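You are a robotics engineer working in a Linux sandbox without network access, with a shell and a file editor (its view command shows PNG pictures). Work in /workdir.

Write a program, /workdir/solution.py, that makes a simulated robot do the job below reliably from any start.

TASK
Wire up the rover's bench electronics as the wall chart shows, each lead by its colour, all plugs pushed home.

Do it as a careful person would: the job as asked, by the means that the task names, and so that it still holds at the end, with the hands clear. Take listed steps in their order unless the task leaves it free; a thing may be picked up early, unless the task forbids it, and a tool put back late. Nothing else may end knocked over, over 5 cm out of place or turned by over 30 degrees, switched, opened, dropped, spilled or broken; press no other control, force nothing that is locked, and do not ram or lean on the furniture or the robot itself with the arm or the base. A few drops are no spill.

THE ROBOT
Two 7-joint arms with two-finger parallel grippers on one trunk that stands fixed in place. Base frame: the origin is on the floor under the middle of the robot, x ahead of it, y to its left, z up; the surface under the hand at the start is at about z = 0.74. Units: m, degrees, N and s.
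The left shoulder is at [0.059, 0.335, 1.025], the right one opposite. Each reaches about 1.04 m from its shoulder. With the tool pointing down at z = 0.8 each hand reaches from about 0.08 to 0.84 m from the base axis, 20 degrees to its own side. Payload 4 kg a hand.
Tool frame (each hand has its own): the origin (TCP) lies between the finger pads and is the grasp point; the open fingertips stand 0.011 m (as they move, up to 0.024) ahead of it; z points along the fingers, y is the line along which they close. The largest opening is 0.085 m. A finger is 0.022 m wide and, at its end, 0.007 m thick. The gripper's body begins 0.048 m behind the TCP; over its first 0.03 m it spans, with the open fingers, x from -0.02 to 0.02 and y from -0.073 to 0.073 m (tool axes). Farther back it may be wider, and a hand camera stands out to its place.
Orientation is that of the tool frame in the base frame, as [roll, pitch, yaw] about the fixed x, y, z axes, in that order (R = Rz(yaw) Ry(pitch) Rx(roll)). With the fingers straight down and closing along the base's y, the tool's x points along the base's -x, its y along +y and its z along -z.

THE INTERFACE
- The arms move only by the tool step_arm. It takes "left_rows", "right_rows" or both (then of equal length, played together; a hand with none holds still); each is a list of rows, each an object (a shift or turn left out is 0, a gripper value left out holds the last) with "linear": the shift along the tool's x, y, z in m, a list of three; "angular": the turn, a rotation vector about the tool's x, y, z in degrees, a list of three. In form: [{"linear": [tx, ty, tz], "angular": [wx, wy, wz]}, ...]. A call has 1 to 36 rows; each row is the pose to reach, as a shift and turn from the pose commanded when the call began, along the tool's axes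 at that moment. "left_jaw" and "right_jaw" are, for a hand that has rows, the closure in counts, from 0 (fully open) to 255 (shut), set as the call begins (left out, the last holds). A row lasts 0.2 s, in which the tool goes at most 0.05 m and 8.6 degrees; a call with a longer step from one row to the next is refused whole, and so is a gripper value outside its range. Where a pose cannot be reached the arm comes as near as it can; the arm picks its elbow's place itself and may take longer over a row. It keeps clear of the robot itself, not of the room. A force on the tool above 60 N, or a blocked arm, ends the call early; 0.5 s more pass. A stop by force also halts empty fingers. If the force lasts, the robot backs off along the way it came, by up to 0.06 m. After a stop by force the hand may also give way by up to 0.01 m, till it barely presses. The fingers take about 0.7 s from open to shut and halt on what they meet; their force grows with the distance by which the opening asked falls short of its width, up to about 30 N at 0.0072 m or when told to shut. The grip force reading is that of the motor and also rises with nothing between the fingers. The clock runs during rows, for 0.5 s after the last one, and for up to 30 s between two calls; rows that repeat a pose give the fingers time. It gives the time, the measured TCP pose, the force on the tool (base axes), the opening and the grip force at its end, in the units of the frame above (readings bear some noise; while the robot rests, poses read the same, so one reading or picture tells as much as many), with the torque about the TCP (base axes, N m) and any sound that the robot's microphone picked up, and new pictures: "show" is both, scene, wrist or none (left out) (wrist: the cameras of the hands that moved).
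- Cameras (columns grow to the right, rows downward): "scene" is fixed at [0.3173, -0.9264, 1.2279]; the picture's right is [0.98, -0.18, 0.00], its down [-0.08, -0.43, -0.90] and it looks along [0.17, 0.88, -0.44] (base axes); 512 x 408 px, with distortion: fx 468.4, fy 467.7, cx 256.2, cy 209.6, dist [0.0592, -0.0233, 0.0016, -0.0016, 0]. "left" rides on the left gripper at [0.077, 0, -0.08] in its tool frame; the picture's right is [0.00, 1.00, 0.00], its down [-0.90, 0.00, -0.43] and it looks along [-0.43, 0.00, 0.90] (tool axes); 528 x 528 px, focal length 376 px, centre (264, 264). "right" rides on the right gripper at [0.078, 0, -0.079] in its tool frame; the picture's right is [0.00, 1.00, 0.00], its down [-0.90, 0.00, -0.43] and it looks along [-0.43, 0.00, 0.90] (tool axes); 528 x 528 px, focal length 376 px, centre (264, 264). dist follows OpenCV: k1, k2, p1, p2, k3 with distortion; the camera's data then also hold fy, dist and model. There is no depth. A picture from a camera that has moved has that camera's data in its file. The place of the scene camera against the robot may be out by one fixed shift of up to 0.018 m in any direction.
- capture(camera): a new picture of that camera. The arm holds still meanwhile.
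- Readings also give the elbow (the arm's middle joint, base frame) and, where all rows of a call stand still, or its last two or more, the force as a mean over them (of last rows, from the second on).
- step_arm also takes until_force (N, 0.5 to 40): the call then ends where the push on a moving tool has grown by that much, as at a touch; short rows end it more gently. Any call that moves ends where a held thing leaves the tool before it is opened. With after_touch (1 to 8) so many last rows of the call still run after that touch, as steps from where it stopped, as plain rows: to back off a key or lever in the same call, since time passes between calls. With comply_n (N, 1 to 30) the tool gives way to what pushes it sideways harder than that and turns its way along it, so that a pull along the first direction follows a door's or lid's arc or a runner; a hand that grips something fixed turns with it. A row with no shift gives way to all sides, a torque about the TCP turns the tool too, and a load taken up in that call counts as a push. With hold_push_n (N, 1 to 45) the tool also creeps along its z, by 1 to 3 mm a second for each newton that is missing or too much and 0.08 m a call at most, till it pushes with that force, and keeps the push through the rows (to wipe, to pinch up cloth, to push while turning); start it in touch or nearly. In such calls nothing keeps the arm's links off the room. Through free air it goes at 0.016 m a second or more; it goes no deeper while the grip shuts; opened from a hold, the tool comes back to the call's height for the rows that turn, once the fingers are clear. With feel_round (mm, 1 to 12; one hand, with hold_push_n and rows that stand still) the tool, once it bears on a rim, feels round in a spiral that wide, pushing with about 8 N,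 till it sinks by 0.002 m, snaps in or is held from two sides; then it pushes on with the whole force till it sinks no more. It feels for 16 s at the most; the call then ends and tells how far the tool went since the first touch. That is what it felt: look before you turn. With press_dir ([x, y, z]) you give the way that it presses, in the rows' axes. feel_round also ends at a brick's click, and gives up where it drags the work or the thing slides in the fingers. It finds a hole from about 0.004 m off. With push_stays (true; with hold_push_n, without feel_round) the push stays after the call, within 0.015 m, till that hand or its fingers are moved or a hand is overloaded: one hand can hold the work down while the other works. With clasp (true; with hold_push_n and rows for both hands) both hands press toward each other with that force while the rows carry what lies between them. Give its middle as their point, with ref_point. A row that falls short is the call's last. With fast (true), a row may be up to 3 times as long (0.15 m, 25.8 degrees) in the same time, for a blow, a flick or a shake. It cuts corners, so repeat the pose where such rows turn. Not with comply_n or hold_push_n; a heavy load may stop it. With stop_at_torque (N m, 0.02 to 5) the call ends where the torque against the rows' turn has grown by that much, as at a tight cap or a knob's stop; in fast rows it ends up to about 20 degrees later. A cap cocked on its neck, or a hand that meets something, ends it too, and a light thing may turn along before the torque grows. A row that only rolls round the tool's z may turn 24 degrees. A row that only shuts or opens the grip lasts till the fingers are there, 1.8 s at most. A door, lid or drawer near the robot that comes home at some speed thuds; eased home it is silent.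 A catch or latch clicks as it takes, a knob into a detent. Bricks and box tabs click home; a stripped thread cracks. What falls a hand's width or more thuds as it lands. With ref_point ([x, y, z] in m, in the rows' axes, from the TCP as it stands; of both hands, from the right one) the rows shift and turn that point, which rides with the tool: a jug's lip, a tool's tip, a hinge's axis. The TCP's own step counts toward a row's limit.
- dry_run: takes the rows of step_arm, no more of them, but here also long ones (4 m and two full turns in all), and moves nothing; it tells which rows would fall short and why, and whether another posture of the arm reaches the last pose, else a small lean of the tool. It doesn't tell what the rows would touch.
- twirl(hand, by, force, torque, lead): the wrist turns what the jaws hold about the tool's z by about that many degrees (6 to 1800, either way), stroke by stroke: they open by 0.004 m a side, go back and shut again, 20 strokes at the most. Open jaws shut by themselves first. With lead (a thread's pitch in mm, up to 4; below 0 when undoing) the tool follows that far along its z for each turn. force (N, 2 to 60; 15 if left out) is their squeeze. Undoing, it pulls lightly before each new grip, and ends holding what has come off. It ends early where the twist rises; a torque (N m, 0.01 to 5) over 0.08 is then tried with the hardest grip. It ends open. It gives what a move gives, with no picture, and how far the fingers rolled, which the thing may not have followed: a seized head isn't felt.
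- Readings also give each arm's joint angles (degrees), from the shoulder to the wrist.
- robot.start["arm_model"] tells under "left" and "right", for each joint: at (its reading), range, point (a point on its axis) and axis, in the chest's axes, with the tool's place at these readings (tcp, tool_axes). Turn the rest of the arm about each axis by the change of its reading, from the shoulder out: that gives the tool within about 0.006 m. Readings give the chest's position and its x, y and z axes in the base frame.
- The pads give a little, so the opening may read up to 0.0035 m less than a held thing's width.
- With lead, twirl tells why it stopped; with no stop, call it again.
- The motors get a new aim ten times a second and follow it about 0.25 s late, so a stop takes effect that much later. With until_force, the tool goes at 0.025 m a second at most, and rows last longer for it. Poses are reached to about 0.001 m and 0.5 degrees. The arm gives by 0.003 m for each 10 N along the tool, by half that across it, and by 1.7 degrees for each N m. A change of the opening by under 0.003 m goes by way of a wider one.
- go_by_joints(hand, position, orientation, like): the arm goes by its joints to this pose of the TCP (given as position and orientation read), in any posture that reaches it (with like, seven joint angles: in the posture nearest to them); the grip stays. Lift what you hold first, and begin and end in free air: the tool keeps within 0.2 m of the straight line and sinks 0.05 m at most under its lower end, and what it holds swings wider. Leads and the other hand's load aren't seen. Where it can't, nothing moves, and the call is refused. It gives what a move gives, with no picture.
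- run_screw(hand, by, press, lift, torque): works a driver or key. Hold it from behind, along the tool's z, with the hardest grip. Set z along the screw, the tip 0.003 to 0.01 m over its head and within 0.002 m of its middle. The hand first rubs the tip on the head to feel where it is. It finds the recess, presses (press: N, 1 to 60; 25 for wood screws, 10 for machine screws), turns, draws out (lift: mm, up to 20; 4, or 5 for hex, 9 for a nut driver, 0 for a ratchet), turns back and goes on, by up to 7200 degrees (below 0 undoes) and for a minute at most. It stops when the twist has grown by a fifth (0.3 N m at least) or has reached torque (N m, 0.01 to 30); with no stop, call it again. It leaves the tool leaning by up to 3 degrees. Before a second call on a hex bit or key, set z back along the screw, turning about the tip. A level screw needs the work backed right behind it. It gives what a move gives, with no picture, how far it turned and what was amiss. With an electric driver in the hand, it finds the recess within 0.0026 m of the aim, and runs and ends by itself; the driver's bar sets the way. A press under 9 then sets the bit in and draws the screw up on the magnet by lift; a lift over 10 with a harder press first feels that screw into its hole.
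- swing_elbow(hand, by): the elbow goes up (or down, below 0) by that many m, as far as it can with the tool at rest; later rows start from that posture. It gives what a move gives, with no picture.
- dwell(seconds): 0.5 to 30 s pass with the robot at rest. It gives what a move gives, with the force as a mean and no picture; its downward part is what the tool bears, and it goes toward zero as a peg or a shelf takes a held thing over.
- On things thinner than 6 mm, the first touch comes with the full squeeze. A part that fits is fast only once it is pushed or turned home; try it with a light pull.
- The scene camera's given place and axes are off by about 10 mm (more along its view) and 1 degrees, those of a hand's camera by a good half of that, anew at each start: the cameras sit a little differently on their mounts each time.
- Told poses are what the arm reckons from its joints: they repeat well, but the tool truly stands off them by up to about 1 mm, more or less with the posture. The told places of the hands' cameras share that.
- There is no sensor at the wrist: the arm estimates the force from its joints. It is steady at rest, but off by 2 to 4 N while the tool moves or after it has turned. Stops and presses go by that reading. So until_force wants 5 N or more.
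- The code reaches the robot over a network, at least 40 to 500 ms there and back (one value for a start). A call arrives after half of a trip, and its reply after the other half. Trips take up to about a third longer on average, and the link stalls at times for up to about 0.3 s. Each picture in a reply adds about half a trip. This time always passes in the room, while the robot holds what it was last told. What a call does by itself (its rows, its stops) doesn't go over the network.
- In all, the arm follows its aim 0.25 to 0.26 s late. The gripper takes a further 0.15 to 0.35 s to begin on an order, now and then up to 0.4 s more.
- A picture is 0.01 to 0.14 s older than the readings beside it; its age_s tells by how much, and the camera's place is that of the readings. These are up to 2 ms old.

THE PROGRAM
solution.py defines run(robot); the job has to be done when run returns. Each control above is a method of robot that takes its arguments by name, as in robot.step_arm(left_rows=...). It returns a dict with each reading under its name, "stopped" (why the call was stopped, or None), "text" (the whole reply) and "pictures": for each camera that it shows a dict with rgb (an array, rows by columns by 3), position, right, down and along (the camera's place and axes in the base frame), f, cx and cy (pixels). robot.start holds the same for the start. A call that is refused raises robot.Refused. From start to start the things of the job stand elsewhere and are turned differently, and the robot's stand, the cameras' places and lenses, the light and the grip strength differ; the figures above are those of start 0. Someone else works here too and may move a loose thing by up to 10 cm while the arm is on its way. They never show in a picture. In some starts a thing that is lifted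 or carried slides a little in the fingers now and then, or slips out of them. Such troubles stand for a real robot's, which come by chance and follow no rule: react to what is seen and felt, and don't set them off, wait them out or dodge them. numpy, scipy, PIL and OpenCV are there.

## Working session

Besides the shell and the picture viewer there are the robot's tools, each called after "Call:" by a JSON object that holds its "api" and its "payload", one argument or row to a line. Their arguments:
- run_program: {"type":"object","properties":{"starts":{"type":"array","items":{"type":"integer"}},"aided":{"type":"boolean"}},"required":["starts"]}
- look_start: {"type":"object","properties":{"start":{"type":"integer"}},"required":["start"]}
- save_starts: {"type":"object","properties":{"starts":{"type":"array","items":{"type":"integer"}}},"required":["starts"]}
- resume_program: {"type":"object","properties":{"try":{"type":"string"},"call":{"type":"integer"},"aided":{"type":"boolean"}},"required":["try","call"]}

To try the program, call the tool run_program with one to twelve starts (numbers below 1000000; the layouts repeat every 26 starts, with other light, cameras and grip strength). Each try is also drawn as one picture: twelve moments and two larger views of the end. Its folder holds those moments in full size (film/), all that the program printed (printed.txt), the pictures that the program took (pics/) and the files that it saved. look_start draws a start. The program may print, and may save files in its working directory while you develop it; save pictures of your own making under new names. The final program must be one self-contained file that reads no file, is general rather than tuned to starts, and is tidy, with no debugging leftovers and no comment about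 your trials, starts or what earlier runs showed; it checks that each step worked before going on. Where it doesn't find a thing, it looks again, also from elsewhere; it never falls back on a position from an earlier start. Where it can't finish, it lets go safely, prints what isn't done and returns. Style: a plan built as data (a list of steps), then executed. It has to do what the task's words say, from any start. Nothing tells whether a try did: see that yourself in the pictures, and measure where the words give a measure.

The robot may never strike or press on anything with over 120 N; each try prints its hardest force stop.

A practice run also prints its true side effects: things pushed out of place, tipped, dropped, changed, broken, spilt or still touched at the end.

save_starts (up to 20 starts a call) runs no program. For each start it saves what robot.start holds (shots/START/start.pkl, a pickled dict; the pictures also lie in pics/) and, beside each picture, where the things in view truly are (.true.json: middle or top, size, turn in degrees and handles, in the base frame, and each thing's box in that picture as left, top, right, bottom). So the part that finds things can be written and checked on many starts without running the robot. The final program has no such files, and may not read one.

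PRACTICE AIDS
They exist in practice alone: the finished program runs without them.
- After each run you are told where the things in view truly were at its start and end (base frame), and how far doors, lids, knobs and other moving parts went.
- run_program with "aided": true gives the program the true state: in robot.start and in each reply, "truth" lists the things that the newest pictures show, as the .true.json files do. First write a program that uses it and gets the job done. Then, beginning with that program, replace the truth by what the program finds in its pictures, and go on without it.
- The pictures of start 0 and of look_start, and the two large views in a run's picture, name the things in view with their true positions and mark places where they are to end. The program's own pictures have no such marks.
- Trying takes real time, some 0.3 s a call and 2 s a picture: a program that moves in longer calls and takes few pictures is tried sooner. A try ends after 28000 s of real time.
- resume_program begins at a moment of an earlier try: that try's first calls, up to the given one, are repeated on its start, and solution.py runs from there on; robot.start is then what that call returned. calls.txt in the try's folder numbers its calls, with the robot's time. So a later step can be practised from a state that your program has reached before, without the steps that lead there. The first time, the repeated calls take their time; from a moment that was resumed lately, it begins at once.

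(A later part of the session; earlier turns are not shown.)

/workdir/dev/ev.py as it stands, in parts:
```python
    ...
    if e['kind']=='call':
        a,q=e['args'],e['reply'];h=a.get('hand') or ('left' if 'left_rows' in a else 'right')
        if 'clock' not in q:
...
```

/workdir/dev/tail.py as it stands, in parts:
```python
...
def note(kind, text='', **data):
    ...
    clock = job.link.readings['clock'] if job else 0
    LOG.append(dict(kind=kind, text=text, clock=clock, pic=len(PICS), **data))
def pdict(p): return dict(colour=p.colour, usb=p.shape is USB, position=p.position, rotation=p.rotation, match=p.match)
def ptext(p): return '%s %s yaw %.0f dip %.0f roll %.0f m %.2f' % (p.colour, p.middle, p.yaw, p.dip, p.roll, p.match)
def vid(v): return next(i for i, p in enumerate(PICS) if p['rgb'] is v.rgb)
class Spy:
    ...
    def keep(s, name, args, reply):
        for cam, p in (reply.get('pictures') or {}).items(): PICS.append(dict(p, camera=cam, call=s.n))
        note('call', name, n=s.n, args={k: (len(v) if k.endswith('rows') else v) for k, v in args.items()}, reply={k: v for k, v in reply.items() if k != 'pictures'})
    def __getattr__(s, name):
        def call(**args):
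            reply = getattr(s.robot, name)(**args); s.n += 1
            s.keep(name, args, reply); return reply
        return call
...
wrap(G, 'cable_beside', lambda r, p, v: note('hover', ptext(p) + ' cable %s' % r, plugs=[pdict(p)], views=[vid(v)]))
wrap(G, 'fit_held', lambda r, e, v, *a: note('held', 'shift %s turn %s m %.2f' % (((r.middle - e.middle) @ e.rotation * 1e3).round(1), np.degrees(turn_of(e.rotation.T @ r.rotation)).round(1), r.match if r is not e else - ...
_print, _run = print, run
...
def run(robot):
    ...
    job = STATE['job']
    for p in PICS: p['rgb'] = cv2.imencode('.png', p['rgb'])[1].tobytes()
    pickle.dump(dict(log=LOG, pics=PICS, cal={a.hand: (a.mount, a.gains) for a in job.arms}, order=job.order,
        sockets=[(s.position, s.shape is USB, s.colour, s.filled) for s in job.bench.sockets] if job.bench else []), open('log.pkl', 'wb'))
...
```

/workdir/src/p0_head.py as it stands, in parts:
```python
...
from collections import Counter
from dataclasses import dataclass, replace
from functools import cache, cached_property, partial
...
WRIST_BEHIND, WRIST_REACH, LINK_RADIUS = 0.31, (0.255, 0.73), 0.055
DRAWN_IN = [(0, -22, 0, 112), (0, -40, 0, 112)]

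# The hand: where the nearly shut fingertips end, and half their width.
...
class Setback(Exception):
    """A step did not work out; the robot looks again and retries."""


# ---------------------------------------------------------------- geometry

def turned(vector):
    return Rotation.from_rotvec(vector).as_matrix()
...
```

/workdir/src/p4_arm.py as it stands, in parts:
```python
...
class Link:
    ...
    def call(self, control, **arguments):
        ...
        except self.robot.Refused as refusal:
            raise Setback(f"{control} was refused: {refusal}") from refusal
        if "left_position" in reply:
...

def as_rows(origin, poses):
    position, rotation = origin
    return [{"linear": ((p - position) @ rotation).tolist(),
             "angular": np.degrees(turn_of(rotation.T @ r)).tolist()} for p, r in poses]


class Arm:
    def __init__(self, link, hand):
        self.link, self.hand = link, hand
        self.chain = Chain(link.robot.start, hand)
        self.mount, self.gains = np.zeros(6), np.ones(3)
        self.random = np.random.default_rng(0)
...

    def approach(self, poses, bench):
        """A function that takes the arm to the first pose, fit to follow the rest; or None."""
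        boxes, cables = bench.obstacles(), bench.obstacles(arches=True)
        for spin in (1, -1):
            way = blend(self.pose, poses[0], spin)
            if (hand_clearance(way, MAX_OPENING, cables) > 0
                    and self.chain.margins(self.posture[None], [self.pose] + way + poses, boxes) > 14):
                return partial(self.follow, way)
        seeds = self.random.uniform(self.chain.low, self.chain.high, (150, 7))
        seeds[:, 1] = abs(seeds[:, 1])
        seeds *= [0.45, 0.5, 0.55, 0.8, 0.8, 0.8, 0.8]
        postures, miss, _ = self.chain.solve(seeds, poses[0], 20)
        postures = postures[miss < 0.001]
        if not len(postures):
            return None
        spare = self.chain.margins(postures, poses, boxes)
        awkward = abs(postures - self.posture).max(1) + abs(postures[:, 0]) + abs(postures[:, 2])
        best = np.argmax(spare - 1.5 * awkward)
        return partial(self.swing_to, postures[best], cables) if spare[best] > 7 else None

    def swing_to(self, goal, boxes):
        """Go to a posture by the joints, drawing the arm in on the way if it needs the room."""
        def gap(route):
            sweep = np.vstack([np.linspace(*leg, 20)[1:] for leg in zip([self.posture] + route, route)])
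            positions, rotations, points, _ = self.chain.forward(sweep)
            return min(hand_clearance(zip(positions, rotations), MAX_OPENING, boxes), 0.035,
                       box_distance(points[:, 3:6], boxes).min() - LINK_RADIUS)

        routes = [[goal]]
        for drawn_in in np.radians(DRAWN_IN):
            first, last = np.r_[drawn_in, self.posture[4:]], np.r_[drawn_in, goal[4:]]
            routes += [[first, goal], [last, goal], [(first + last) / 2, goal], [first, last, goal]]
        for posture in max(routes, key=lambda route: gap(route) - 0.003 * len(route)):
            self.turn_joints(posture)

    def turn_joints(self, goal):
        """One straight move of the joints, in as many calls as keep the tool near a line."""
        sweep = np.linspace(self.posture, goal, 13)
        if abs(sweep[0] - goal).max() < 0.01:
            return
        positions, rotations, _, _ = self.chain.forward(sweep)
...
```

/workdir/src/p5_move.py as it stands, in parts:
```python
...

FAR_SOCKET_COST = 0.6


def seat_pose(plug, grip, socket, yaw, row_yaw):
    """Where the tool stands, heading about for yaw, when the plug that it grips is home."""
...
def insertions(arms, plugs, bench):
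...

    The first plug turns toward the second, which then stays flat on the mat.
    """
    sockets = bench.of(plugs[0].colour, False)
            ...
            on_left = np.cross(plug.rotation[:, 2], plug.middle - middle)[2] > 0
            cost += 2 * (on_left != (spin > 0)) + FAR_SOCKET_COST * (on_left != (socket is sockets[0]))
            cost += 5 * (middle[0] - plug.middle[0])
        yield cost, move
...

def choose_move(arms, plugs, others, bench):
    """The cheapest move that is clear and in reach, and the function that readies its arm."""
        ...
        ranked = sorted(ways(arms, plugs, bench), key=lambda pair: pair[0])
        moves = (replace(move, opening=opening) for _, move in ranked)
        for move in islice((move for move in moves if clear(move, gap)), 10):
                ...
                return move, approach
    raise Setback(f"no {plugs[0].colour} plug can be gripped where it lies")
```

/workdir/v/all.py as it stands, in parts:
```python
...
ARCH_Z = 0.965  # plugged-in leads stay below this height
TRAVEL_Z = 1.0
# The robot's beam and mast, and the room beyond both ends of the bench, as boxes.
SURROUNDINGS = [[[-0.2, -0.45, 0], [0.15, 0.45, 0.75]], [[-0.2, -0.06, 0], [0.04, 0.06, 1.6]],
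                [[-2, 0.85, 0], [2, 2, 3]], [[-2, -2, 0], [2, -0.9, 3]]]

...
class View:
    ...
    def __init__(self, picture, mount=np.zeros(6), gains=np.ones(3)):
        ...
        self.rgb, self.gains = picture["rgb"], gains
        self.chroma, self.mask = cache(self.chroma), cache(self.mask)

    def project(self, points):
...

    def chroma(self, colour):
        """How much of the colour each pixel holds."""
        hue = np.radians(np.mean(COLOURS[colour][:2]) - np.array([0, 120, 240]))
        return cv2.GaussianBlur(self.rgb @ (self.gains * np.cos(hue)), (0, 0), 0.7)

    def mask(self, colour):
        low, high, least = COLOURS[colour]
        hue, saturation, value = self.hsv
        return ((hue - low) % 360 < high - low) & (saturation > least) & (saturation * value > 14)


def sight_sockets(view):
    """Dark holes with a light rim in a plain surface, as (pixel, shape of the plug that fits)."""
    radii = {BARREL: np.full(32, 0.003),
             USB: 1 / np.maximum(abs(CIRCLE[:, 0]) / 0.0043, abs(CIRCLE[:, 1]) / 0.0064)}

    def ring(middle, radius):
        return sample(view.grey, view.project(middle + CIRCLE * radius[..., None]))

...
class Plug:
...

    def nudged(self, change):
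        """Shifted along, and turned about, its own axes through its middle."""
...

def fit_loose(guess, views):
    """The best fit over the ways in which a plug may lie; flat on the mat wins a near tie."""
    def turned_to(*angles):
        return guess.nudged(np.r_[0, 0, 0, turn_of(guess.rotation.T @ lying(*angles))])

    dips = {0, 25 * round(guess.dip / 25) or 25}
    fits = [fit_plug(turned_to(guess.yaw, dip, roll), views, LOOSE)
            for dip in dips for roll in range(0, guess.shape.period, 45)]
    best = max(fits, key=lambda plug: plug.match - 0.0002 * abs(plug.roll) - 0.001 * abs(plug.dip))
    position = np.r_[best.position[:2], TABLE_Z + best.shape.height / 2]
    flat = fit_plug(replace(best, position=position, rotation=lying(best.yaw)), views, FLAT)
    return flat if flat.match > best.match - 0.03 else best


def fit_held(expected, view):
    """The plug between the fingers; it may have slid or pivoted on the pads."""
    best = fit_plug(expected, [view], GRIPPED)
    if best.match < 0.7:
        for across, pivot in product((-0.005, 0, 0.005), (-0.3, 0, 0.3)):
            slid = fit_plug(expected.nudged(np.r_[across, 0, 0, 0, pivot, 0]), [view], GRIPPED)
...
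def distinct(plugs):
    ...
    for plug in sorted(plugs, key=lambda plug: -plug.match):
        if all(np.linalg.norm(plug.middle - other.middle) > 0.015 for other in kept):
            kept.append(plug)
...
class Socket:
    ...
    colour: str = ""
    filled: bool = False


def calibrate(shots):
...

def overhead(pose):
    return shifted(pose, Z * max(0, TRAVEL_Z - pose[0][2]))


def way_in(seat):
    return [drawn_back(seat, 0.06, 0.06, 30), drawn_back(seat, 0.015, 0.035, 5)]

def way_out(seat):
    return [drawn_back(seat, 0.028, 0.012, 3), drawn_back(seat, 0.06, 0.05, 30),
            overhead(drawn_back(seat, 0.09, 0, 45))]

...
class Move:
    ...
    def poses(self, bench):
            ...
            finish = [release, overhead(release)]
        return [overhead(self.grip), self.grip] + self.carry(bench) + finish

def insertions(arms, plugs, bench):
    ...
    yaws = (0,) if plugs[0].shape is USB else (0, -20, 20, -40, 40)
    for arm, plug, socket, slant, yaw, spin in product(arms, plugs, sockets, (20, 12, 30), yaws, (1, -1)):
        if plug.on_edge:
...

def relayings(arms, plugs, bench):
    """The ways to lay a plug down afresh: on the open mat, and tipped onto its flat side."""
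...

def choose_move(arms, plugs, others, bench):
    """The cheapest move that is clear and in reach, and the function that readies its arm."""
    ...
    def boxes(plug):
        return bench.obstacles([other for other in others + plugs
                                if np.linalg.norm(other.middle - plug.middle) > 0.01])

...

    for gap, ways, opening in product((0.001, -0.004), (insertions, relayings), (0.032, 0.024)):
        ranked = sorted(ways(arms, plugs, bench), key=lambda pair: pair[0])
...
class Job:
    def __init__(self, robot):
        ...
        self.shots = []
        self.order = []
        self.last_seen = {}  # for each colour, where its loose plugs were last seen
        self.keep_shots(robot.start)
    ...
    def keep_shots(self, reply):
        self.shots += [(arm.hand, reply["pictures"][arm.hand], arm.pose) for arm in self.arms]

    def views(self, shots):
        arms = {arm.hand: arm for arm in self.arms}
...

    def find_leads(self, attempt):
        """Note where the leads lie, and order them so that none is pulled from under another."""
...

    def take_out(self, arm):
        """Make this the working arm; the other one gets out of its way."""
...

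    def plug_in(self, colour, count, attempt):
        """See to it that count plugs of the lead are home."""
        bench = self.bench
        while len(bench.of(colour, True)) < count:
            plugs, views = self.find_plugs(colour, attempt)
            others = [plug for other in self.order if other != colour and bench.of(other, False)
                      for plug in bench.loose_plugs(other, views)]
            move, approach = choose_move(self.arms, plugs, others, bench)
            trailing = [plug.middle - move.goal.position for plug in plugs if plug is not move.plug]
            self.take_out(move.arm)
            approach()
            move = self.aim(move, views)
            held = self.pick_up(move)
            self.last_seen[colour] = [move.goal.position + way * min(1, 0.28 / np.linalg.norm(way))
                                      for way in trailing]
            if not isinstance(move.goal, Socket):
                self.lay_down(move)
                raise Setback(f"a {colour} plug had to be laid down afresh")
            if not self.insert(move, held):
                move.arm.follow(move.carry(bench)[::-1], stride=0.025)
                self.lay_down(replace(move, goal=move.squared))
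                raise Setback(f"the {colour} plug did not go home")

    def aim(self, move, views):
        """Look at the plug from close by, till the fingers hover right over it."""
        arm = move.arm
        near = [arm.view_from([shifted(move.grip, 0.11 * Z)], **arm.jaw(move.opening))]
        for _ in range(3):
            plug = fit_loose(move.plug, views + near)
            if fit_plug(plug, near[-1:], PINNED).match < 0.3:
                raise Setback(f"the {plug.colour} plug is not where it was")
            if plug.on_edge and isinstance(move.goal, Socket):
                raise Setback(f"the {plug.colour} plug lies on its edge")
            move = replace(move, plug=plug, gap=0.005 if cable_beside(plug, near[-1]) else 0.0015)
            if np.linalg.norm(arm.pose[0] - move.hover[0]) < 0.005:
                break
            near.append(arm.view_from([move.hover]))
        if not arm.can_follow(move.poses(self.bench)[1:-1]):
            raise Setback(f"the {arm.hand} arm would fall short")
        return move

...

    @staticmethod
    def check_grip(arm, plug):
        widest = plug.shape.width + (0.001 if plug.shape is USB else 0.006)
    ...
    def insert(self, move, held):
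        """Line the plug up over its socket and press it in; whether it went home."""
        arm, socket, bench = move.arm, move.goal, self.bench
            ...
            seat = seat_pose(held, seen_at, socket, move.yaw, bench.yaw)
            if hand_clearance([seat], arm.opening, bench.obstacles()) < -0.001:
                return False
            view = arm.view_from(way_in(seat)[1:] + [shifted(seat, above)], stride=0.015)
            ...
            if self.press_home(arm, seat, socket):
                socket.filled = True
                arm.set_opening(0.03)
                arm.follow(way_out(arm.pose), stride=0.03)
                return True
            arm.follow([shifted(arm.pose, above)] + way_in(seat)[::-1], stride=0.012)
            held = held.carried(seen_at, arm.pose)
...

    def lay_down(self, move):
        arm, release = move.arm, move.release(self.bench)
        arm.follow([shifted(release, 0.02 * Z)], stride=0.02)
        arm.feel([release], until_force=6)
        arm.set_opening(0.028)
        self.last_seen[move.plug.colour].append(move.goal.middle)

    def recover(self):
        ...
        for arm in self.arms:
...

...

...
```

```bash
cd /workdir && cp -r src v/src12 && python3 - <<'E'
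import re
def sub(f,a,b,end=None):
    s=open(f).read()
    assert s.count(a)==1,(f,a,s.count(a))
    if end is None: s=s.replace(a,b)
    else:
        i=s.index(a);j=s.index(end,i) if end else len(s);s=s[:i]+b+s[j:]
    open(f,'w').write(s)
open('dev/sub.py','w').write('''def sub(f,a,b,end=None):
    import glob
    f=glob.glob('/workdir/src/p%d*.py'%f)[0] if isinstance(f,int) else f
    s=open(f).read()
    assert s.count(a)==1,(f,a,s.count(a))
    if end is None: s=s.replace(a,b)
    else:
        i=s.index(a);j=s.index(end,i) if end else len(s);s=s[:i]+b+s[j:]
    open(f,'w').write(s)
''')
f='src/p4_arm.py'
sub(f,'def as_rows(origin, poses):','''def as_rows(origin, poses):
    """Rows for step_arm, with turns that run on smoothly past half a revolution."""
    rows, last = [], np.zeros(3)
    for position, rotation in poses:
        turn = np.degrees(turn_of(origin[1].T @ rotation))
        last = turn - 360 * unit(turn) if turn @ last < -90 ** 2 else turn
        rows.append({"linear": ((position - origin[0]) @ origin[1]).tolist(), "angular": last.tolist()})
    return rows


''','class Arm:')
sub(f,'            raise Setback(f"{control} was refused: {refusal}") from refusal','            raise Refusal(f"{control} was refused: {refusal}") from refusal')
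sub('src/p0_head.py','''retries."""
''','''retries."""


class Refusal(Setback):
    """The robot turned a call down, and nothing moved."""
''')
sub(f,'    def approach(self, poses, bench):','''    def approach(self, poses, bench):
        """How to get to the first pose, fit to follow the rest: (effort, function) or None."""
        boxes, cables = bench.obstacles(), bench.obstacles(arches=True)
        for spin in (1, -1):
            way = blend(self.pose, poses[0], spin)
            if (hand_clearance(way, MAX_OPENING, cables) > 0
                    and self.chain.margins(self.posture[None], [self.pose] + way + poses, boxes) > 14):
                return 0, partial(self.follow, way)
        seeds = self.random.uniform(self.chain.low, self.chain.high, (150, 7))
        seeds[:, 1] = abs(seeds[:, 1])
        seeds *= [0.45, 0.5, 0.55, 0.8, 0.8, 0.8, 0.8]
        seeds[:50, [0, 2]] += self.random.uniform(-1.2, 1.2, (50, 1))
        postures, miss, _ = self.chain.solve(seeds, poses[0], 20)
        postures = postures[miss < 0.001]
        if not len(postures):
            return None
        spare = self.chain.margins(postures, poses, boxes)
        flips = postures[:, 5] * self.posture[5] < 0
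        effort = (0.1 * (20 - spare).clip(0) + FLIP_EFFORT * flips + 100 * (spare < 7)
                  + 0.1 * abs(postures - self.posture).max(1) + 0.05 * abs(postures[:, [0, 2]]).sum(1))
        if spare.max() < 7:
            return None
        return effort.min(), partial(self.swing_to, postures[effort.argmin()], cables)

    def swing_to(self, goal, boxes):
        """Go by the joints to about this posture, drawing the arm in if it needs the room."""
        def gap(route):
            sweep = np.vstack([np.linspace(*leg, 20)[1:] for leg in zip([self.posture] + route, route)])
            positions, rotations, points, _ = self.chain.forward(sweep)
            return min(hand_clearance(zip(positions, rotations), MAX_OPENING, boxes), 0.03,
                       box_distance(points[:, 3:6], boxes).min() - LINK_RADIUS)

        for spread in np.radians(np.linspace(0, 12, 10)):
            end = goal + spread * self.random.uniform([-1, -0.5, -1, 0, -1, 0, -1], [1, 0, 1, 0, 1, 0, 1]) / 2
            routes = [[end]]
            for drawn_in in np.radians(DRAWN_IN) + spread * self.random.normal(size=(2, 4)) * [2, 0.5, 2, 0.5]:
                first, last = np.r_[drawn_in, self.posture[4:]], np.r_[drawn_in, end[4:]]
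                routes += [[first, end], [last, end], [(first + last) / 2, end], [first, last, end]]
            route = max(routes, key=lambda route: gap(route) - 0.003 * len(route))
            if spread and gap(route) < 0:
                continue
            with suppress(Refusal):
                for posture in route:
                    self.turn_joints(posture)
                return
        raise Setback(f"the {self.hand} arm finds no way")

''','    def turn_joints')
sub('src/p0_head.py','from dataclasses','from contextlib import suppress\nfrom dataclasses')
sub('src/p0_head.py','DRAWN_IN = [(0, -22, 0, 112), (0, -40, 0, 112)]\n','DRAWN_IN = [(0, -22, 0, 112), (0, -36, 0, 112)]\nFLIP_EFFORT = 1.0  # what it counts against a move that the wrist has to bend over first\n')
f='src/p5_move.py'
sub(f,'FAR_SOCKET_COST = 0.6\n\n\n','')
sub(f,'cost += 2 * (on_left != (spin > 0)) + FAR_SOCKET_COST * (on_left != (socket is sockets[0]))\n            cost += 5 * (middle[0] - plug.middle[0])','cost += 4 * (on_left != (spin > 0)) + 2 * (on_left == (socket is sockets[0]))\n            cost += 5 * (middle[0] - plug.middle[0])')
sub(f,'    The first plug turns toward the second, which then stays flat on the mat.\n','    The first plug turns toward the second and goes to the socket on that side. The second\n    then stays on the open mat, and the lead ends up without a curl.\n')
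sub(f,'def choose_move(','''def easiest(options, bench):
    """Of (cost, arm, poses, what for), cheapest first: the best with the arm's effort counted.

    Gives what it is for, and the function that readies the arm; or None.
    """
    least, best = np.inf, None
    for cost, arm, poses, purpose in islice(options, 16):
        if cost > least - 0.3:
            break
        effort, approach = arm.approach(poses, bench) or (np.inf, None)
        if cost + effort < least:
            least, best = cost + effort, (purpose, approach)
    return best


def choose_move(''')
sub(f,'        moves = (replace(move, opening=opening) for _, move in ranked)','''        moves = ((cost, replace(move, opening=opening)) for cost, move in ranked)
        best = easiest(((cost, move.arm, move.poses(bench), move)
                        for cost, move in moves if clear(move, gap)), bench)
        if best:
            return best
''','    raise Setback(f"no {plugs')
E
cat > dev/t23.py <<'E'
from lay import *
import time
C={}
for st,(xs,o,_) in LAY.items(): C.setdefault((round(xs,3),round(o,2)),[]).append(st)
job=job_at(0);R=dict(job.link.readings);job.link.readings=R
for a in job.arms:
    q=np.array([-60,45,-95,110,-110,-70,120.]);p,r,_,_=a.chain.forward(np.radians(q)[None]);R[a.hand+'_joint angles']=q;R[a.hand+'_position']=p[0];R[a.hand+'_orientation']=Ro.from_matrix(r[0]).as_euler('xyz',degrees=True)
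def work(key):
    xs,o=key;out=[];t=time.time()
    for col in ('purple','orange','red','yellow','blue','green'):
        for sp in (1,-1):
            B=bench_at(xs,o);s=B.of(col,False)[sp<0];s.filled=True;txt=''
            for dx,dy,h in((-.11,.02,118),(-.15,0,140),(-.16,-.07,172)):
                pl=Plug(col,s.shape,np.r_[s.position[:2]+[dx,dy*sp],.748]+lying(h*sp)[:,2]*.015,lying(h*sp))
                try:
                    m,a=choose_move(job.arms,[pl],[],B);fl=a.func.__name__=='swing_to' and a.args[0][5]>0
                    txt+=(m.arm.hand[0].upper() if fl else m.arm.hand[0]) if isinstance(m.goal,Socket) else '#'
                except Setback: txt+='!'
            out.append((col[0]+':')*(sp>0)+txt)
    return key,'%.0fs'%(time.time()-t),*out
from multiprocessing import Pool
with Pool(2) as p:
    for o in p.map(work,sorted(C)):print(*o)
E
./py dev/t23.py
```

```text
(0.634, np.float64(-0.1)) 10s p:lll lll o:rrl lll r:rrr lll y:rrr rrr b:rrr rrr g:rrr rrr
(0.634, np.float64(-0.0)) 13s p:lll lll o:lll lll r:rrl lll y:rrr lll b:rrr RRr g:rrr rrr
(0.684, np.float64(-0.15)) 12s p:lll lll o:lrr llr r:rrr lll y:rrr rrr b:rrr rrr g:rRr rrr
(0.684, np.float64(-0.1)) 14s p:lll lll o:lll lll r:rrr lll y:rrr rrr b:rrr rrr g:rRR rrr
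(0.684, np.float64(-0.05)) 16s p:lll lll o:lll lll r:rrl lll y:rrr rrr b:rrr rrr g:rrr rrr
(0.684, np.float64(-0.0)) 14s p:lll lll o:lll lll r:lll lll y:rrr llr b:rrr Rrr g:rrr rRr
(0.684, np.float64(0.05)) 15s p:lll lll o:lll lll r:lll lll y:rrr lll b:rrr RRr g:rrr rRr
(0.734, np.float64(-0.1)) 21s p:lll lll o:lll RRl r:LLr lll y:rrr rrr b:rrr rrr g:rrr rrr
(0.734, np.float64(-0.05)) 17s p:lll lll o:lLl lll r:lll lll y:rrr rrr b:rrr rrr g:rrr rrr
(0.734, np.float64(-0.0)) 15s p:lll lll o:lll lll r:lll lll y:rrr rrr b:rrr rrr g:rrr rrr
```

```bash
cd /workdir && cat > dev/why.py <<'E'
from lay import *
# why.py run start clock: replays the planning at the 'found' event nearest to that time
r=Run(*sys.argv[1:3]);t=float(sys.argv[3]);job=job_at(r.st%26);B=r.bench()
e=min(r.ev('found'),key=lambda e:abs(e['clock']-t));i=next(k for k,x in enumerate(r.log) if x is e)
for x in r.log[:i]:
    if x['kind']=='call' and 'clock' in x['reply']:
        job.link.readings=q=x['reply']
        if q.get('heard')=='snap':
            h='left' if 'left_rows' in x['args'] else 'right';min(B.sockets,key=lambda s:np.linalg.norm(s.position-q[h+'_position'])).filled=True
plugs=list(map(P,e['plugs']));views=[r.view(k) for k in e['views']];c=plugs[0].colour
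others=[p for o in COLOURS if o!=c and B.of(o,False) for p in B.loose_plugs(o,views)]
print(e['text'],[(p.colour,p.middle) for p in others],[s.colour for s in B.sockets if s.filled])
for ways in(insertions,relayings):
  for cost,m in sorted(ways(job.arms,plugs,B),key=lambda p:p[0])[:int(sys.argv[4]) if len(sys.argv)>4 else 6]:
    ps=m.poses(B);cl=[hand_clearance([p],.024,B.obstacles()) for p in ps];a=m.arm.approach(ps,B)
    print('%.2f'%cost,m.arm.hand,m.slant,m.yaw,m.spin,m.flip,m.back,'grip %.4f'%hand_clearance([m.grip,m.hover],m.opening,B.obstacles(others)),'path %.4f@%d/%d'%(min(cl),np.argmin(cl),len(cl)),m.arm.chain.spans(ps),a and round(a[0],2))
E
./py dev/why.py 12 9 300; ./py dev/why.py 12 0 635 4;  ./py dev/why.py 12 0 680 4
```

```text
purple [0.551 0.381 0.748] yaw -133 dip -0 roll 0 m 0.97 [('red', array([0.5132, 0.1177, 0.7479])), ('orange', array([0.5045, 0.2378, 0.7479])), ('orange', array([0.5361, 0.3118, 0.7479]))] ['purple', 'yellow', 'yellow']
-0.00 left 20 0 1 0 0.005 grip -0.0196 path -0.0196@1/14 True 0.74
0.11 left 20 20 1 0 0.005 grip -0.0196 path -0.0196@1/13 True 1.08
0.22 left 20 40 1 0 0.005 grip -0.0196 path -0.0196@1/13 True 0.35
0.30 left 12 0 1 0 0.005 grip -0.0043 path -0.0043@1/14 True 0
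0.37 left 20 -20 1 0 0.005 grip -0.0196 path -0.0196@1/15 True 2.69
0.42 left 30 0 1 0 0.005 grip -0.0354 path -0.0354@1/14 True None
0.13 left 0 0 0 0 0.005 grip 0.0015 path 0.0015@1/7 True 0
0.18 left 0 0 0 0 0.005 grip 0.0015 path 0.0015@1/9 True 0
0.28 left 0 0 0 0 0.005 grip 0.0015 path 0.0015@1/11 True 1.31
0.38 left 0 0 0 0 0.005 grip 0.0015 path 0.0015@1/6 True 0
0.60 left -20 0 0 0 0.005 grip 0.0025 path 0.0025@1/7 True 0
0.64 left 0 0 0 0 0.005 grip 0.0015 path 0.0015@1/6 True 0
orange [0.464 0.036 0.75 ] yaw 115 dip 7 roll -2 m 0.96 [('red', array([0.4431, 0.007 , 0.7479])), ('red', array([ 0.4833, -0.0611,  0.7479])), ('yellow', array([ 0.5251, -0.1852,  0.7479])), ('yellow', array([ 0.5229, -0.1012,  0.7559]))] ['purple', 'purple', 'orange', 'blue', 'blue']
0.24 left 20 0 -1 0 0.005 grip -0.0030 path 0.0022@1/14 True 0.9
0.37 left 20 -20 -1 0 0.005 grip -0.0030 path 0.0014@9/13 True 1.84
0.49 left 20 -40 -1 0 0.005 grip -0.0030 path -0.0148@9/13 True 0.67
0.53 left 12 0 -1 0 0.005 grip -0.0030 path 0.0022@1/14 True 0.9
0.67 right 0 0 0 0 0.005 grip -0.0025 path 0.0019@1/10 True 0.16
0.69 right 0 0 0 0 0.005 grip -0.0025 path 0.0019@1/12 True 0.17
0.72 left 0 0 0 0 0.005 grip -0.0025 path 0.0019@1/8 True 0
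0.75 right 0 0 0 0 0.005 grip -0.0025 path 0.0019@1/6 True 0.17
orange [0.458 0.031 0.748] yaw 140 dip -0 roll -0 m 0.95 [('red', array([0.439 , 0.001 , 0.7479])), ('red', array([ 0.4795, -0.0613,  0.7479])), ('yellow', array([ 0.5172, -0.1064,  0.7479])), ('yellow', array([ 0.5221, -0.1862,  0.7479]))] ['purple', 'purple', 'orange', 'blue', 'blue']
0.11 left 20 0 -1 0 0.005 grip -0.0052 path 0.0025@1/14 True None
0.22 left 20 -20 -1 0 0.005 grip -0.0052 path 0.0025@1/13 True None
0.34 left 20 -40 1 0 0.005 grip -0.0052 path -0.0123@9/13 True None
0.41 left 12 0 -1 0 0.005 grip -0.0050 path 0.0022@1/14 True 0.48
0.47 right 0 0 0 0 0.005 grip -0.0053 path 0.0015@1/6 True 0
0.51 left 0 0 0 0 0.005 grip -0.0053 path 0.0015@1/6 True 0
0.53 right 0 0 0 0 0.005 grip -0.0053 path 0.0015@1/8 True 0
0.55 right 0 0 0 0 0.005 grip -0.0053 path 0.0015@1/10 True 0
```

```bash
cd /workdir && python3 - <<'E'
import sys;sys.path.insert(0,'dev')
from sub import sub
sub(0,'TRAVEL_Z = 1.0\n','''TRAVEL_Z = 1.0
# How far from its lead's socket a plug is laid down: with the cable slack, and drawn out straight.
SLACK_REACH, STRAIGHT_REACH = 0.22, 0.3
''')
sub(2,'def fit_loose(guess, views):','''def fit_loose(guess, views):
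    """The best fit over the ways in which a plug may lie; square on the mat wins a near tie."""
    def turned_to(*angles):
        return guess.nudged(np.r_[0, 0, 0, turn_of(guess.rotation.T @ lying(*angles))])

    def resting(roll, height):
        position = np.r_[best.position[:2], TABLE_Z + height / 2]
        return fit_plug(replace(best, position=position, rotation=lying(best.yaw, 0, roll)), views, FLAT)

    shape, dips = guess.shape, {0, 25 * round(guess.dip / 25) or 25}
    fits = [fit_plug(turned_to(guess.yaw, dip, roll), views, LOOSE)
            for dip in dips for roll in range(0, shape.period, 45)]
    best = max(fits, key=lambda plug: plug.match - 0.001 * abs(plug.dip))
    square = max(map(resting, range(0, shape.period, 90), (shape.height, shape.width)),
                 key=lambda plug: plug.match)
    return square if square.match > best.match - 0.03 else best


''','def fit_held(')
sub(3,'    filled: bool = False\n','    filled: bool = False\n    spin: int = 1  # which way round its plug was turned on the way in\n')
sub(5,'''def overhead(pose):
    return shifted(pose, Z * max(0, TRAVEL_Z - pose[0][2]))
''','''def overhead(pose):
    """At the height for travel, with the fingers up to 20 degrees nearer to upright."""
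    over = swing(pose[1][:, 2], -Z)
    return (np.r_[pose[0][:2], max(TRAVEL_Z, pose[0][2])],
            turned(over / max(1, np.linalg.norm(over) / np.radians(20))) @ pose[1])
''')
sub(5,'overhead(drawn_back(seat, 0.09, 0, 45))','overhead(drawn_back(seat, 0.09, 0, 25))')
sub(5,'return [overhead(self.grip), self.grip] +','return [overhead(self.grip), shifted(self.grip, 0.11 * Z), self.grip] +')
sub(5,'(20, 12, 30)','(20, 12, 30, 6)')
sub(5,'def relayings(','''def clearings(plug, others, bench, attempt):
    """Poses on the open mat in which to lay a plug down afresh, with their costs.

    An arching cable rolls a USB plug onto its edge; drawn out straight, it lets it lie flat.
    """
    socket = (bench.of(plug.colour, True) or bench.of(plug.colour, False))[0]
    reach = STRAIGHT_REACH if plug.on_edge and socket.filled else SLACK_REACH
    roll = 55 * plug.on_edge * socket.spin * (1 if attempt % 3 == 2 else -1)
    for aside in (25, 45, 5, -15, -35):
        bearing = 180 + aside * socket.spin
        spot = np.r_[(socket.position + reach * about(Z, bearing) @ X)[:2], TABLE_Z + 0.013]
        crowding = sum(max(0, 0.08 - np.linalg.norm(spot - other.middle)) for other in others)
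        for yaw in (bearing + 15 * socket.spin if socket.filled else plug.yaw / 2, plug.yaw):
            cost = abs(aside - 25) / 100 + 30 * crowding + (yaw == plug.yaw)
            yield cost, replace(plug, position=spot, rotation=lying(yaw, 0, roll))


def relayings(arms, plugs, others, bench, attempt):
    """The ways to take one of a lead's loose plugs to a better place, with their costs."""
    for arm, plug in product(arms, plugs):
        for (cost, goal), slant, flip, back in product(
                clearings(plug, others, bench, attempt), (0, -20, 20, -40), (0, 180), (0.005, 0.018, 0.032)):
            cost += abs(slant) / 40 + flip / 300 + 60 * back - SIDE[arm.hand] * goal.position[1]
            yield cost + 0.2 * attempt * arm.random.random(), Move(arm, plug, goal, slant, flip=flip, back=back)


''','def easiest(')
sub(5,'def choose_move(arms, plugs, others, bench):','def choose_move(arms, plugs, others, bench, attempt=0):')
sub(5,'    for gap, ways, opening in product(','''    kinds = [sorted(ways, key=lambda pair: pair[0])
             for ways in (insertions(arms, plugs, bench), relayings(arms, plugs, others, bench, attempt))]
    for gap, ranked, opening in product((0.001, -0.004), kinds, (0.032, 0.024)):
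''','        moves = ((cost')
sub(6,'''        self.order = []
''','''        self.order = []  # of the leads, by colour
        self.carrying = None  # the move whose plug is between the fingers
''')
sub(6,'    def find_leads(self, attempt):','''    def scan_mat(self, attempt):
        for offset in (-0.18, -0.06, 0.06, 0.18):
            self.look_with_both(self.bench.x - 0.24 + 0.02 * attempt, self.bench.y + offset, 1.05, 0.46)

    def read_chart(self, attempt):
        bench = self.bench
        arm = self.take_out(self.left if bench.y > 0 else self.right)
        pose = np.array([bench.x - 0.22 - 0.02 * attempt, bench.y, 1.15]), tool_rotation(0, 45)
        wiring = sight_wiring(arm.view_from([pose]))
        if len(wiring) != len(bench.sockets):
            raise Setback("the chart can't be read")
        for socket, colour in zip(bench.sockets, wiring):
            socket.colour = colour
        if any(len({socket.shape for socket in bench.of(colour, False)}) > 1 for colour in wiring):
            raise Setback("the chart joins sockets of different kinds")

    def order_leads(self, attempt):
        """Note where the leads lie, and order them so that none is pulled from under another."""
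        bench, views = self.bench, self.views(self.shots[-8:])
        covers, spans = Counter(), {}
        for view in views:
            masks = {colour: view.mask(colour) & ~bench.lookalikes(colour, view) for colour in COLOURS}
            for upper, lower in permutations(COLOURS, 2):
                covers[upper, lower] += lies_over(masks[upper], masks[lower])
        for colour in COLOURS:
            first, second = bench.of(colour, False)
            spans[colour] = np.linalg.norm(first.position - second.position) + (first.shape is USB)
            self.last_seen[colour] = [plug.middle for plug in bench.loose_plugs(colour, views)]
        while spans:
            self.order.append(min(spans, key=lambda lower: spans[lower] + sum(
                max(0, covers[upper, lower] - covers[lower, upper]) for upper in spans)))
            del spans[self.order[-1]]

''','    def take_out(')
sub(6,'''Step("find the leads", job.find_leads),
                   Step("read the chart", job.read_chart)]''','''Step("look over the mat", job.scan_mat),
                   Step("read the chart", job.read_chart), Step("find the leads", job.order_leads)]''')
sub(6,'    def plug_in(self','''    def plug_in(self, colour, count, attempt):
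        """See to it that count plugs of the lead are home."""
        bench, relaid = self.bench, False
        while len(bench.of(colour, True)) < count:
            plugs, views = self.find_plugs(colour, attempt)
            move = self.reach_for(plugs, views, attempt)
            held = self.pick_up(move)
            trailing = [plug.middle - move.goal.position for plug in plugs if not plug.is_at(move.plug)]
            self.last_seen[colour] = [move.goal.position + way * min(1, 0.25 / np.linalg.norm(way))
                                      for way in trailing]
            if isinstance(move.goal, Socket):
                self.insert(move, held)
            else:
                self.lay_down(move)
                if relaid:
                    raise Setback(f"the {colour} plug keeps lying awkwardly")
                relaid = True

    def reach_for(self, plugs, views, attempt):
        """Choose a move and take the fingers over its plug; choose anew if that lies otherwise."""
        bench, colour = self.bench, plugs[0].colour
        others = [plug for other in self.order if other != colour and bench.of(other, False)
                  for plug in bench.loose_plugs(other, views)]
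        for _ in range(3):
            move, approach = choose_move(self.arms, plugs, others, bench, attempt)
            arm = self.take_out(move.arm)
            approach()
            views = views + [arm.view_from([shifted(move.grip, 0.11 * Z)], **arm.jaw(move.opening))]
            plug = self.look_closer(move.plug, views)
            if plug.on_edge == move.plug.on_edge:
                return self.aim(replace(move, plug=plug), views)
            plugs = [plug if other is move.plug else other for other in plugs]
            arm.follow([overhead(arm.pose)])
        raise Setback(f"it is unclear how the {colour} plug lies")

    @staticmethod
    def look_closer(plug, views):
        plug = fit_loose(plug, views)
        if fit_plug(plug, views[-1:], PINNED).match < 0.3:
            raise Setback(f"the {plug.colour} plug is not where it was")
        return plug

    def aim(self, move, views):
        """Correct the move till the fingers hover right over the plug."""
        arm = move.arm
        for _ in range(3):
            views = views + [arm.view_from([move.hover])]
            plug = self.look_closer(move.plug, views)
            move = replace(move, plug=plug, gap=0.005 if cable_beside(plug, views[-1]) else 0.0015)
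            if np.linalg.norm(arm.pose[0] - move.hover[0]) < 0.005:
                break
        if not arm.can_follow(move.poses(self.bench)[2:-1]):
            raise Setback(f"the {arm.hand} arm would fall short")
        return move

    def pick_up(self, move):
        """Grip the plug and carry it; gives the plug as it should be held then."""
        arm, plug = move.arm, move.squared
        arm.follow([shifted(move.grip, 0.02 * Z)], stride=0.015)
        arm.feel([move.grip], until_force=8)
        if np.linalg.norm(arm.pose[0] - move.grip[0]) > 0.004:
            raise Setback(f"something is in the way beside the {plug.colour} plug")
        arm.set_opening(0)
        if isinstance(move.goal, Socket):
            self.check_grip(arm, plug)
        elif arm.opening < 0.002:
            raise Setback(f"the fingers missed the {plug.colour} plug")
        self.carrying, gripped = move, arm.pose
        by_edges = arm.opening > plug.shape.width + 0.002
        centring = (gripped[0] - plug.middle) @ plug.rotation[:, 1]
        arm.follow(move.carry(self.bench), stride=0.025)
        return plug.nudged(np.r_[0, centring, 0, 0, 0, by_edges * np.pi / 4]).carried(gripped, arm.pose)

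''','    @staticmethod\n    def check_grip')
sub(6,'"""Line the plug up over its socket and press it in; whether it went home."""','"""Line the plug up over its socket, press it in and let go."""')
sub(6,'''< -0.001:
                return False''','''< -0.001:
                break''')
sub(6,'''                socket.filled = True
                arm.set_opening(0.03)
                arm.follow(way_out(arm.pose), stride=0.03)
                return True
''','''                socket.filled, socket.spin, self.carrying = True, move.spin, None
                arm.set_opening(0.03)
                arm.follow(way_out(arm.pose), stride=0.03)
                return
''')
sub(6,'''arm.pose)
        return False
''','''arm.pose)
        raise Setback(f"the {held.colour} plug did not go home")
''')
sub(6,'    def lay_down(self','''    def lay_down(self, move):
        """From above its goal, set the plug down and rise clear of it."""
        arm, release = move.arm, move.release(self.bench)
        arm.feel([shifted(release, 0.02 * Z)], stride=0.02)
        arm.feel([release], until_force=6)
        self.carrying = None
        self.last_seen[move.plug.colour].append(move.goal.middle)
        self.let_go(arm)

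    @staticmethod
    def let_go(arm):
        arm.set_opening(max(arm.opening, 0.027))
        back = shifted(arm.pose, -0.025 * arm.pose[1][:, 2])
        arm.feel([back, overhead(overhead(back))], stride=0.03)

    def recover(self):
        """Put a plug that is still held back where it lay, and rise clear of the bench."""
        move, self.carrying = self.carrying, None
        if move and move.arm.opening > 0.002:
            way, (position, rotation) = move.carry(self.bench), move.arm.pose
            nearest = np.argmin([np.linalg.norm(p - position) + 0.1 * np.linalg.norm(r - rotation)
                                 for p, r in way])
            move.arm.feel([shifted(move.arm.pose, 0.02 * Z)] + way[nearest::-1], stride=0.02)
            self.lay_down(replace(move, goal=move.squared))
        for arm in self.arms:
            if arm.pose[0][2] < TRAVEL_Z - 0.03:
                self.let_go(arm)

''','    def inspect(')
sub(2,'    def nudged(self','''    def is_at(self, other):
        return np.linalg.norm(self.middle - other.middle) < 0.014

    def nudged(self''')
sub(2,'if all(np.linalg.norm(plug.middle - other.middle) > 0.015 for other in kept):','if not any(map(plug.is_at, kept)):')
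sub(5,'''[other for other in others + plugs
                                if np.linalg.norm(other.middle - plug.middle) > 0.01]''','[other for other in others + plugs if not other.is_at(plug)]')
# lighter views
sub(1,'        self.chroma, self.mask = cache(self.chroma), cache(self.mask)\n','        self.chromas, self.masks = {}, {}\n')
sub(1,'    def chroma(self','''    def chroma(self, colour):
        """How much of the colour each pixel holds."""
        if colour not in self.chromas:
            hue = np.radians(np.mean(COLOURS[colour][:2]) - np.array([0, 120, 240]))
            weights = (self.gains * np.cos(hue)).astype(np.float32)
            self.chromas[colour] = cv2.GaussianBlur(self.rgb @ weights, (0, 0), 0.7)
        return self.chromas[colour]

    def mask(self, colour):
        if colour not in self.masks:
            low, high, least = COLOURS[colour]
            hue, saturation, value = self.hsv
            self.masks[colour] = (((hue - low) % 360 < high - low) & (saturation > least)
                                  & (saturation * value > 14))
        return self.masks[colour]


''','def sight_sockets')
t='dev/tail.py'
sub(t,"def vid(v): return next(i for i, p in enumerate(PICS) if p['rgb'] is v.rgb)","def vid(v): return next(i for i, p in enumerate(PICS) if p['key'] == hash(v.rgb[::9, ::9].tobytes()))")
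sub(t,"PICS.append(dict(p, camera=cam, call=s.n))","PICS.append(dict(p, camera=cam, call=s.n, key=hash(p['rgb'][::9, ::9].tobytes()), rgb=cv2.imencode('.png', p['rgb'])[1].tobytes()))")
sub(t,"    for p in PICS: p['rgb'] = cv2.imencode('.png', p['rgb'])[1].tobytes()\n","")
sub(t,"            reply = getattr(s.robot, name)(**args); s.n += 1\n","""            try: reply = getattr(s.robot, name)(**args); s.n += 1
            except s.Refused as e: note('refused', '%s %s %s' % (name, e, np.round(args.get('like', 0)))); raise
""")
sub(t,"pic=len(PICS), **data","pic=len(PICS), cpu=time.process_time(), wall=time.time(), **data")
sub(t,"wrap(G, 'fit_held'","wrap(Job, 'lay_down', lambda r, j, m: note('laid', ptext(m.goal)))\nwrap(G, 'fit_held'")
E
cat > dev/var.py <<'E'
def _vary(r, job, attempt):
    global STRAIGHT_REACH
    STRAIGHT_REACH = (0.28, 0.30, 0.32)[int(round(job.link.robot.start['pictures']['scene']['f'] * 10)) % 3]
    job.order[:] = [c for c in job.order if c in ('blue', 'green')]
    note('print', 'variant %s' % STRAIGHT_REACH)
wrap(Job, 'order_leads', _vary)
Job.inspect = Job.withdraw = lambda *a: None
_Step = Step
def Step(n, a, t=3): return _Step(n, a, min(t, 2))
E
cat > dev/t24.py <<'E'
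from d import *
print({s:int(round(shot(s)['pictures']['scene']['f']*10))%3 for s in range(26)})
for r in runs(12):
    for e in r.ev('found'):
        for p in map(P,e['plugs']):
            if p.shape is USB:
                n=fit_loose(p,[r.view(i) for i in e['views']])
                if n.on_edge!=p.on_edge or not n.on_edge and len(e['plugs'])==1:print(r.st,'%.0f'%e['clock'],len(e['plugs']),'%.0f %.2f -> %.0f %.2f'%(p.roll,p.match,n.roll,n.match))
E
./py dev/t24.py; ./build.sh dev/tail.py dev/var.py;./py dev/why.py 12 4 490 5
```

```text
{0: 1, 1: 1, 2: 0, 3: 1, 4: 2, 5: 2, 6: 1, 7: 0, 8: 0, 9: 2, 10: 0, 11: 2, 12: 2, 13: 1, 14: 2, 15: 1, 16: 2, 17: 2, 18: 0, 19: 2, 20: 2, 21: 2, 22: 1, 23: 0, 24: 0, 25: 2}
0 310 1 0 0.90 -> 0 0.90
5 614 1 9 0.94 -> 90 0.93
5 626 1 6 0.96 -> 90 0.97
6 422 1 -9 0.97 -> -90 0.98
6 517 1 11 0.97 -> 11 0.97
9 678 1 0 0.85 -> 0 0.85
9 710 1 3 0.95 -> 90 0.95
9 862 1 0 0.84 -> 4 0.87
10 583 1 6 0.91 -> 6 0.91
13 384 1 -0 0.88 -> 90 0.89
13 600 1 10 0.95 -> 90 0.94
1503 lines
green [ 0.578 -0.408  0.751] yaw 150 dip -1 roll 88 m 0.93 [('blue', array([ 0.5125, -0.1655,  0.7475])), ('blue', array([ 0.5112, -0.2453,  0.7475]))] ['red', 'red', 'yellow', 'yellow', 'green']Traceback (most recent call last):
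  File "/workdir/dev/why.py", line 14, in <module>
    for cost,m in sorted(ways(job.arms,plugs,B),key=lambda p:p[0])[:int(sys.argv[4]) if len(sys.argv)>4 else 6]:
                         ~~~~^^^^^^^^^^^^^^^^^^
TypeError: relayings() missing 2 required positional arguments: 'bench' and 'attempt'
```

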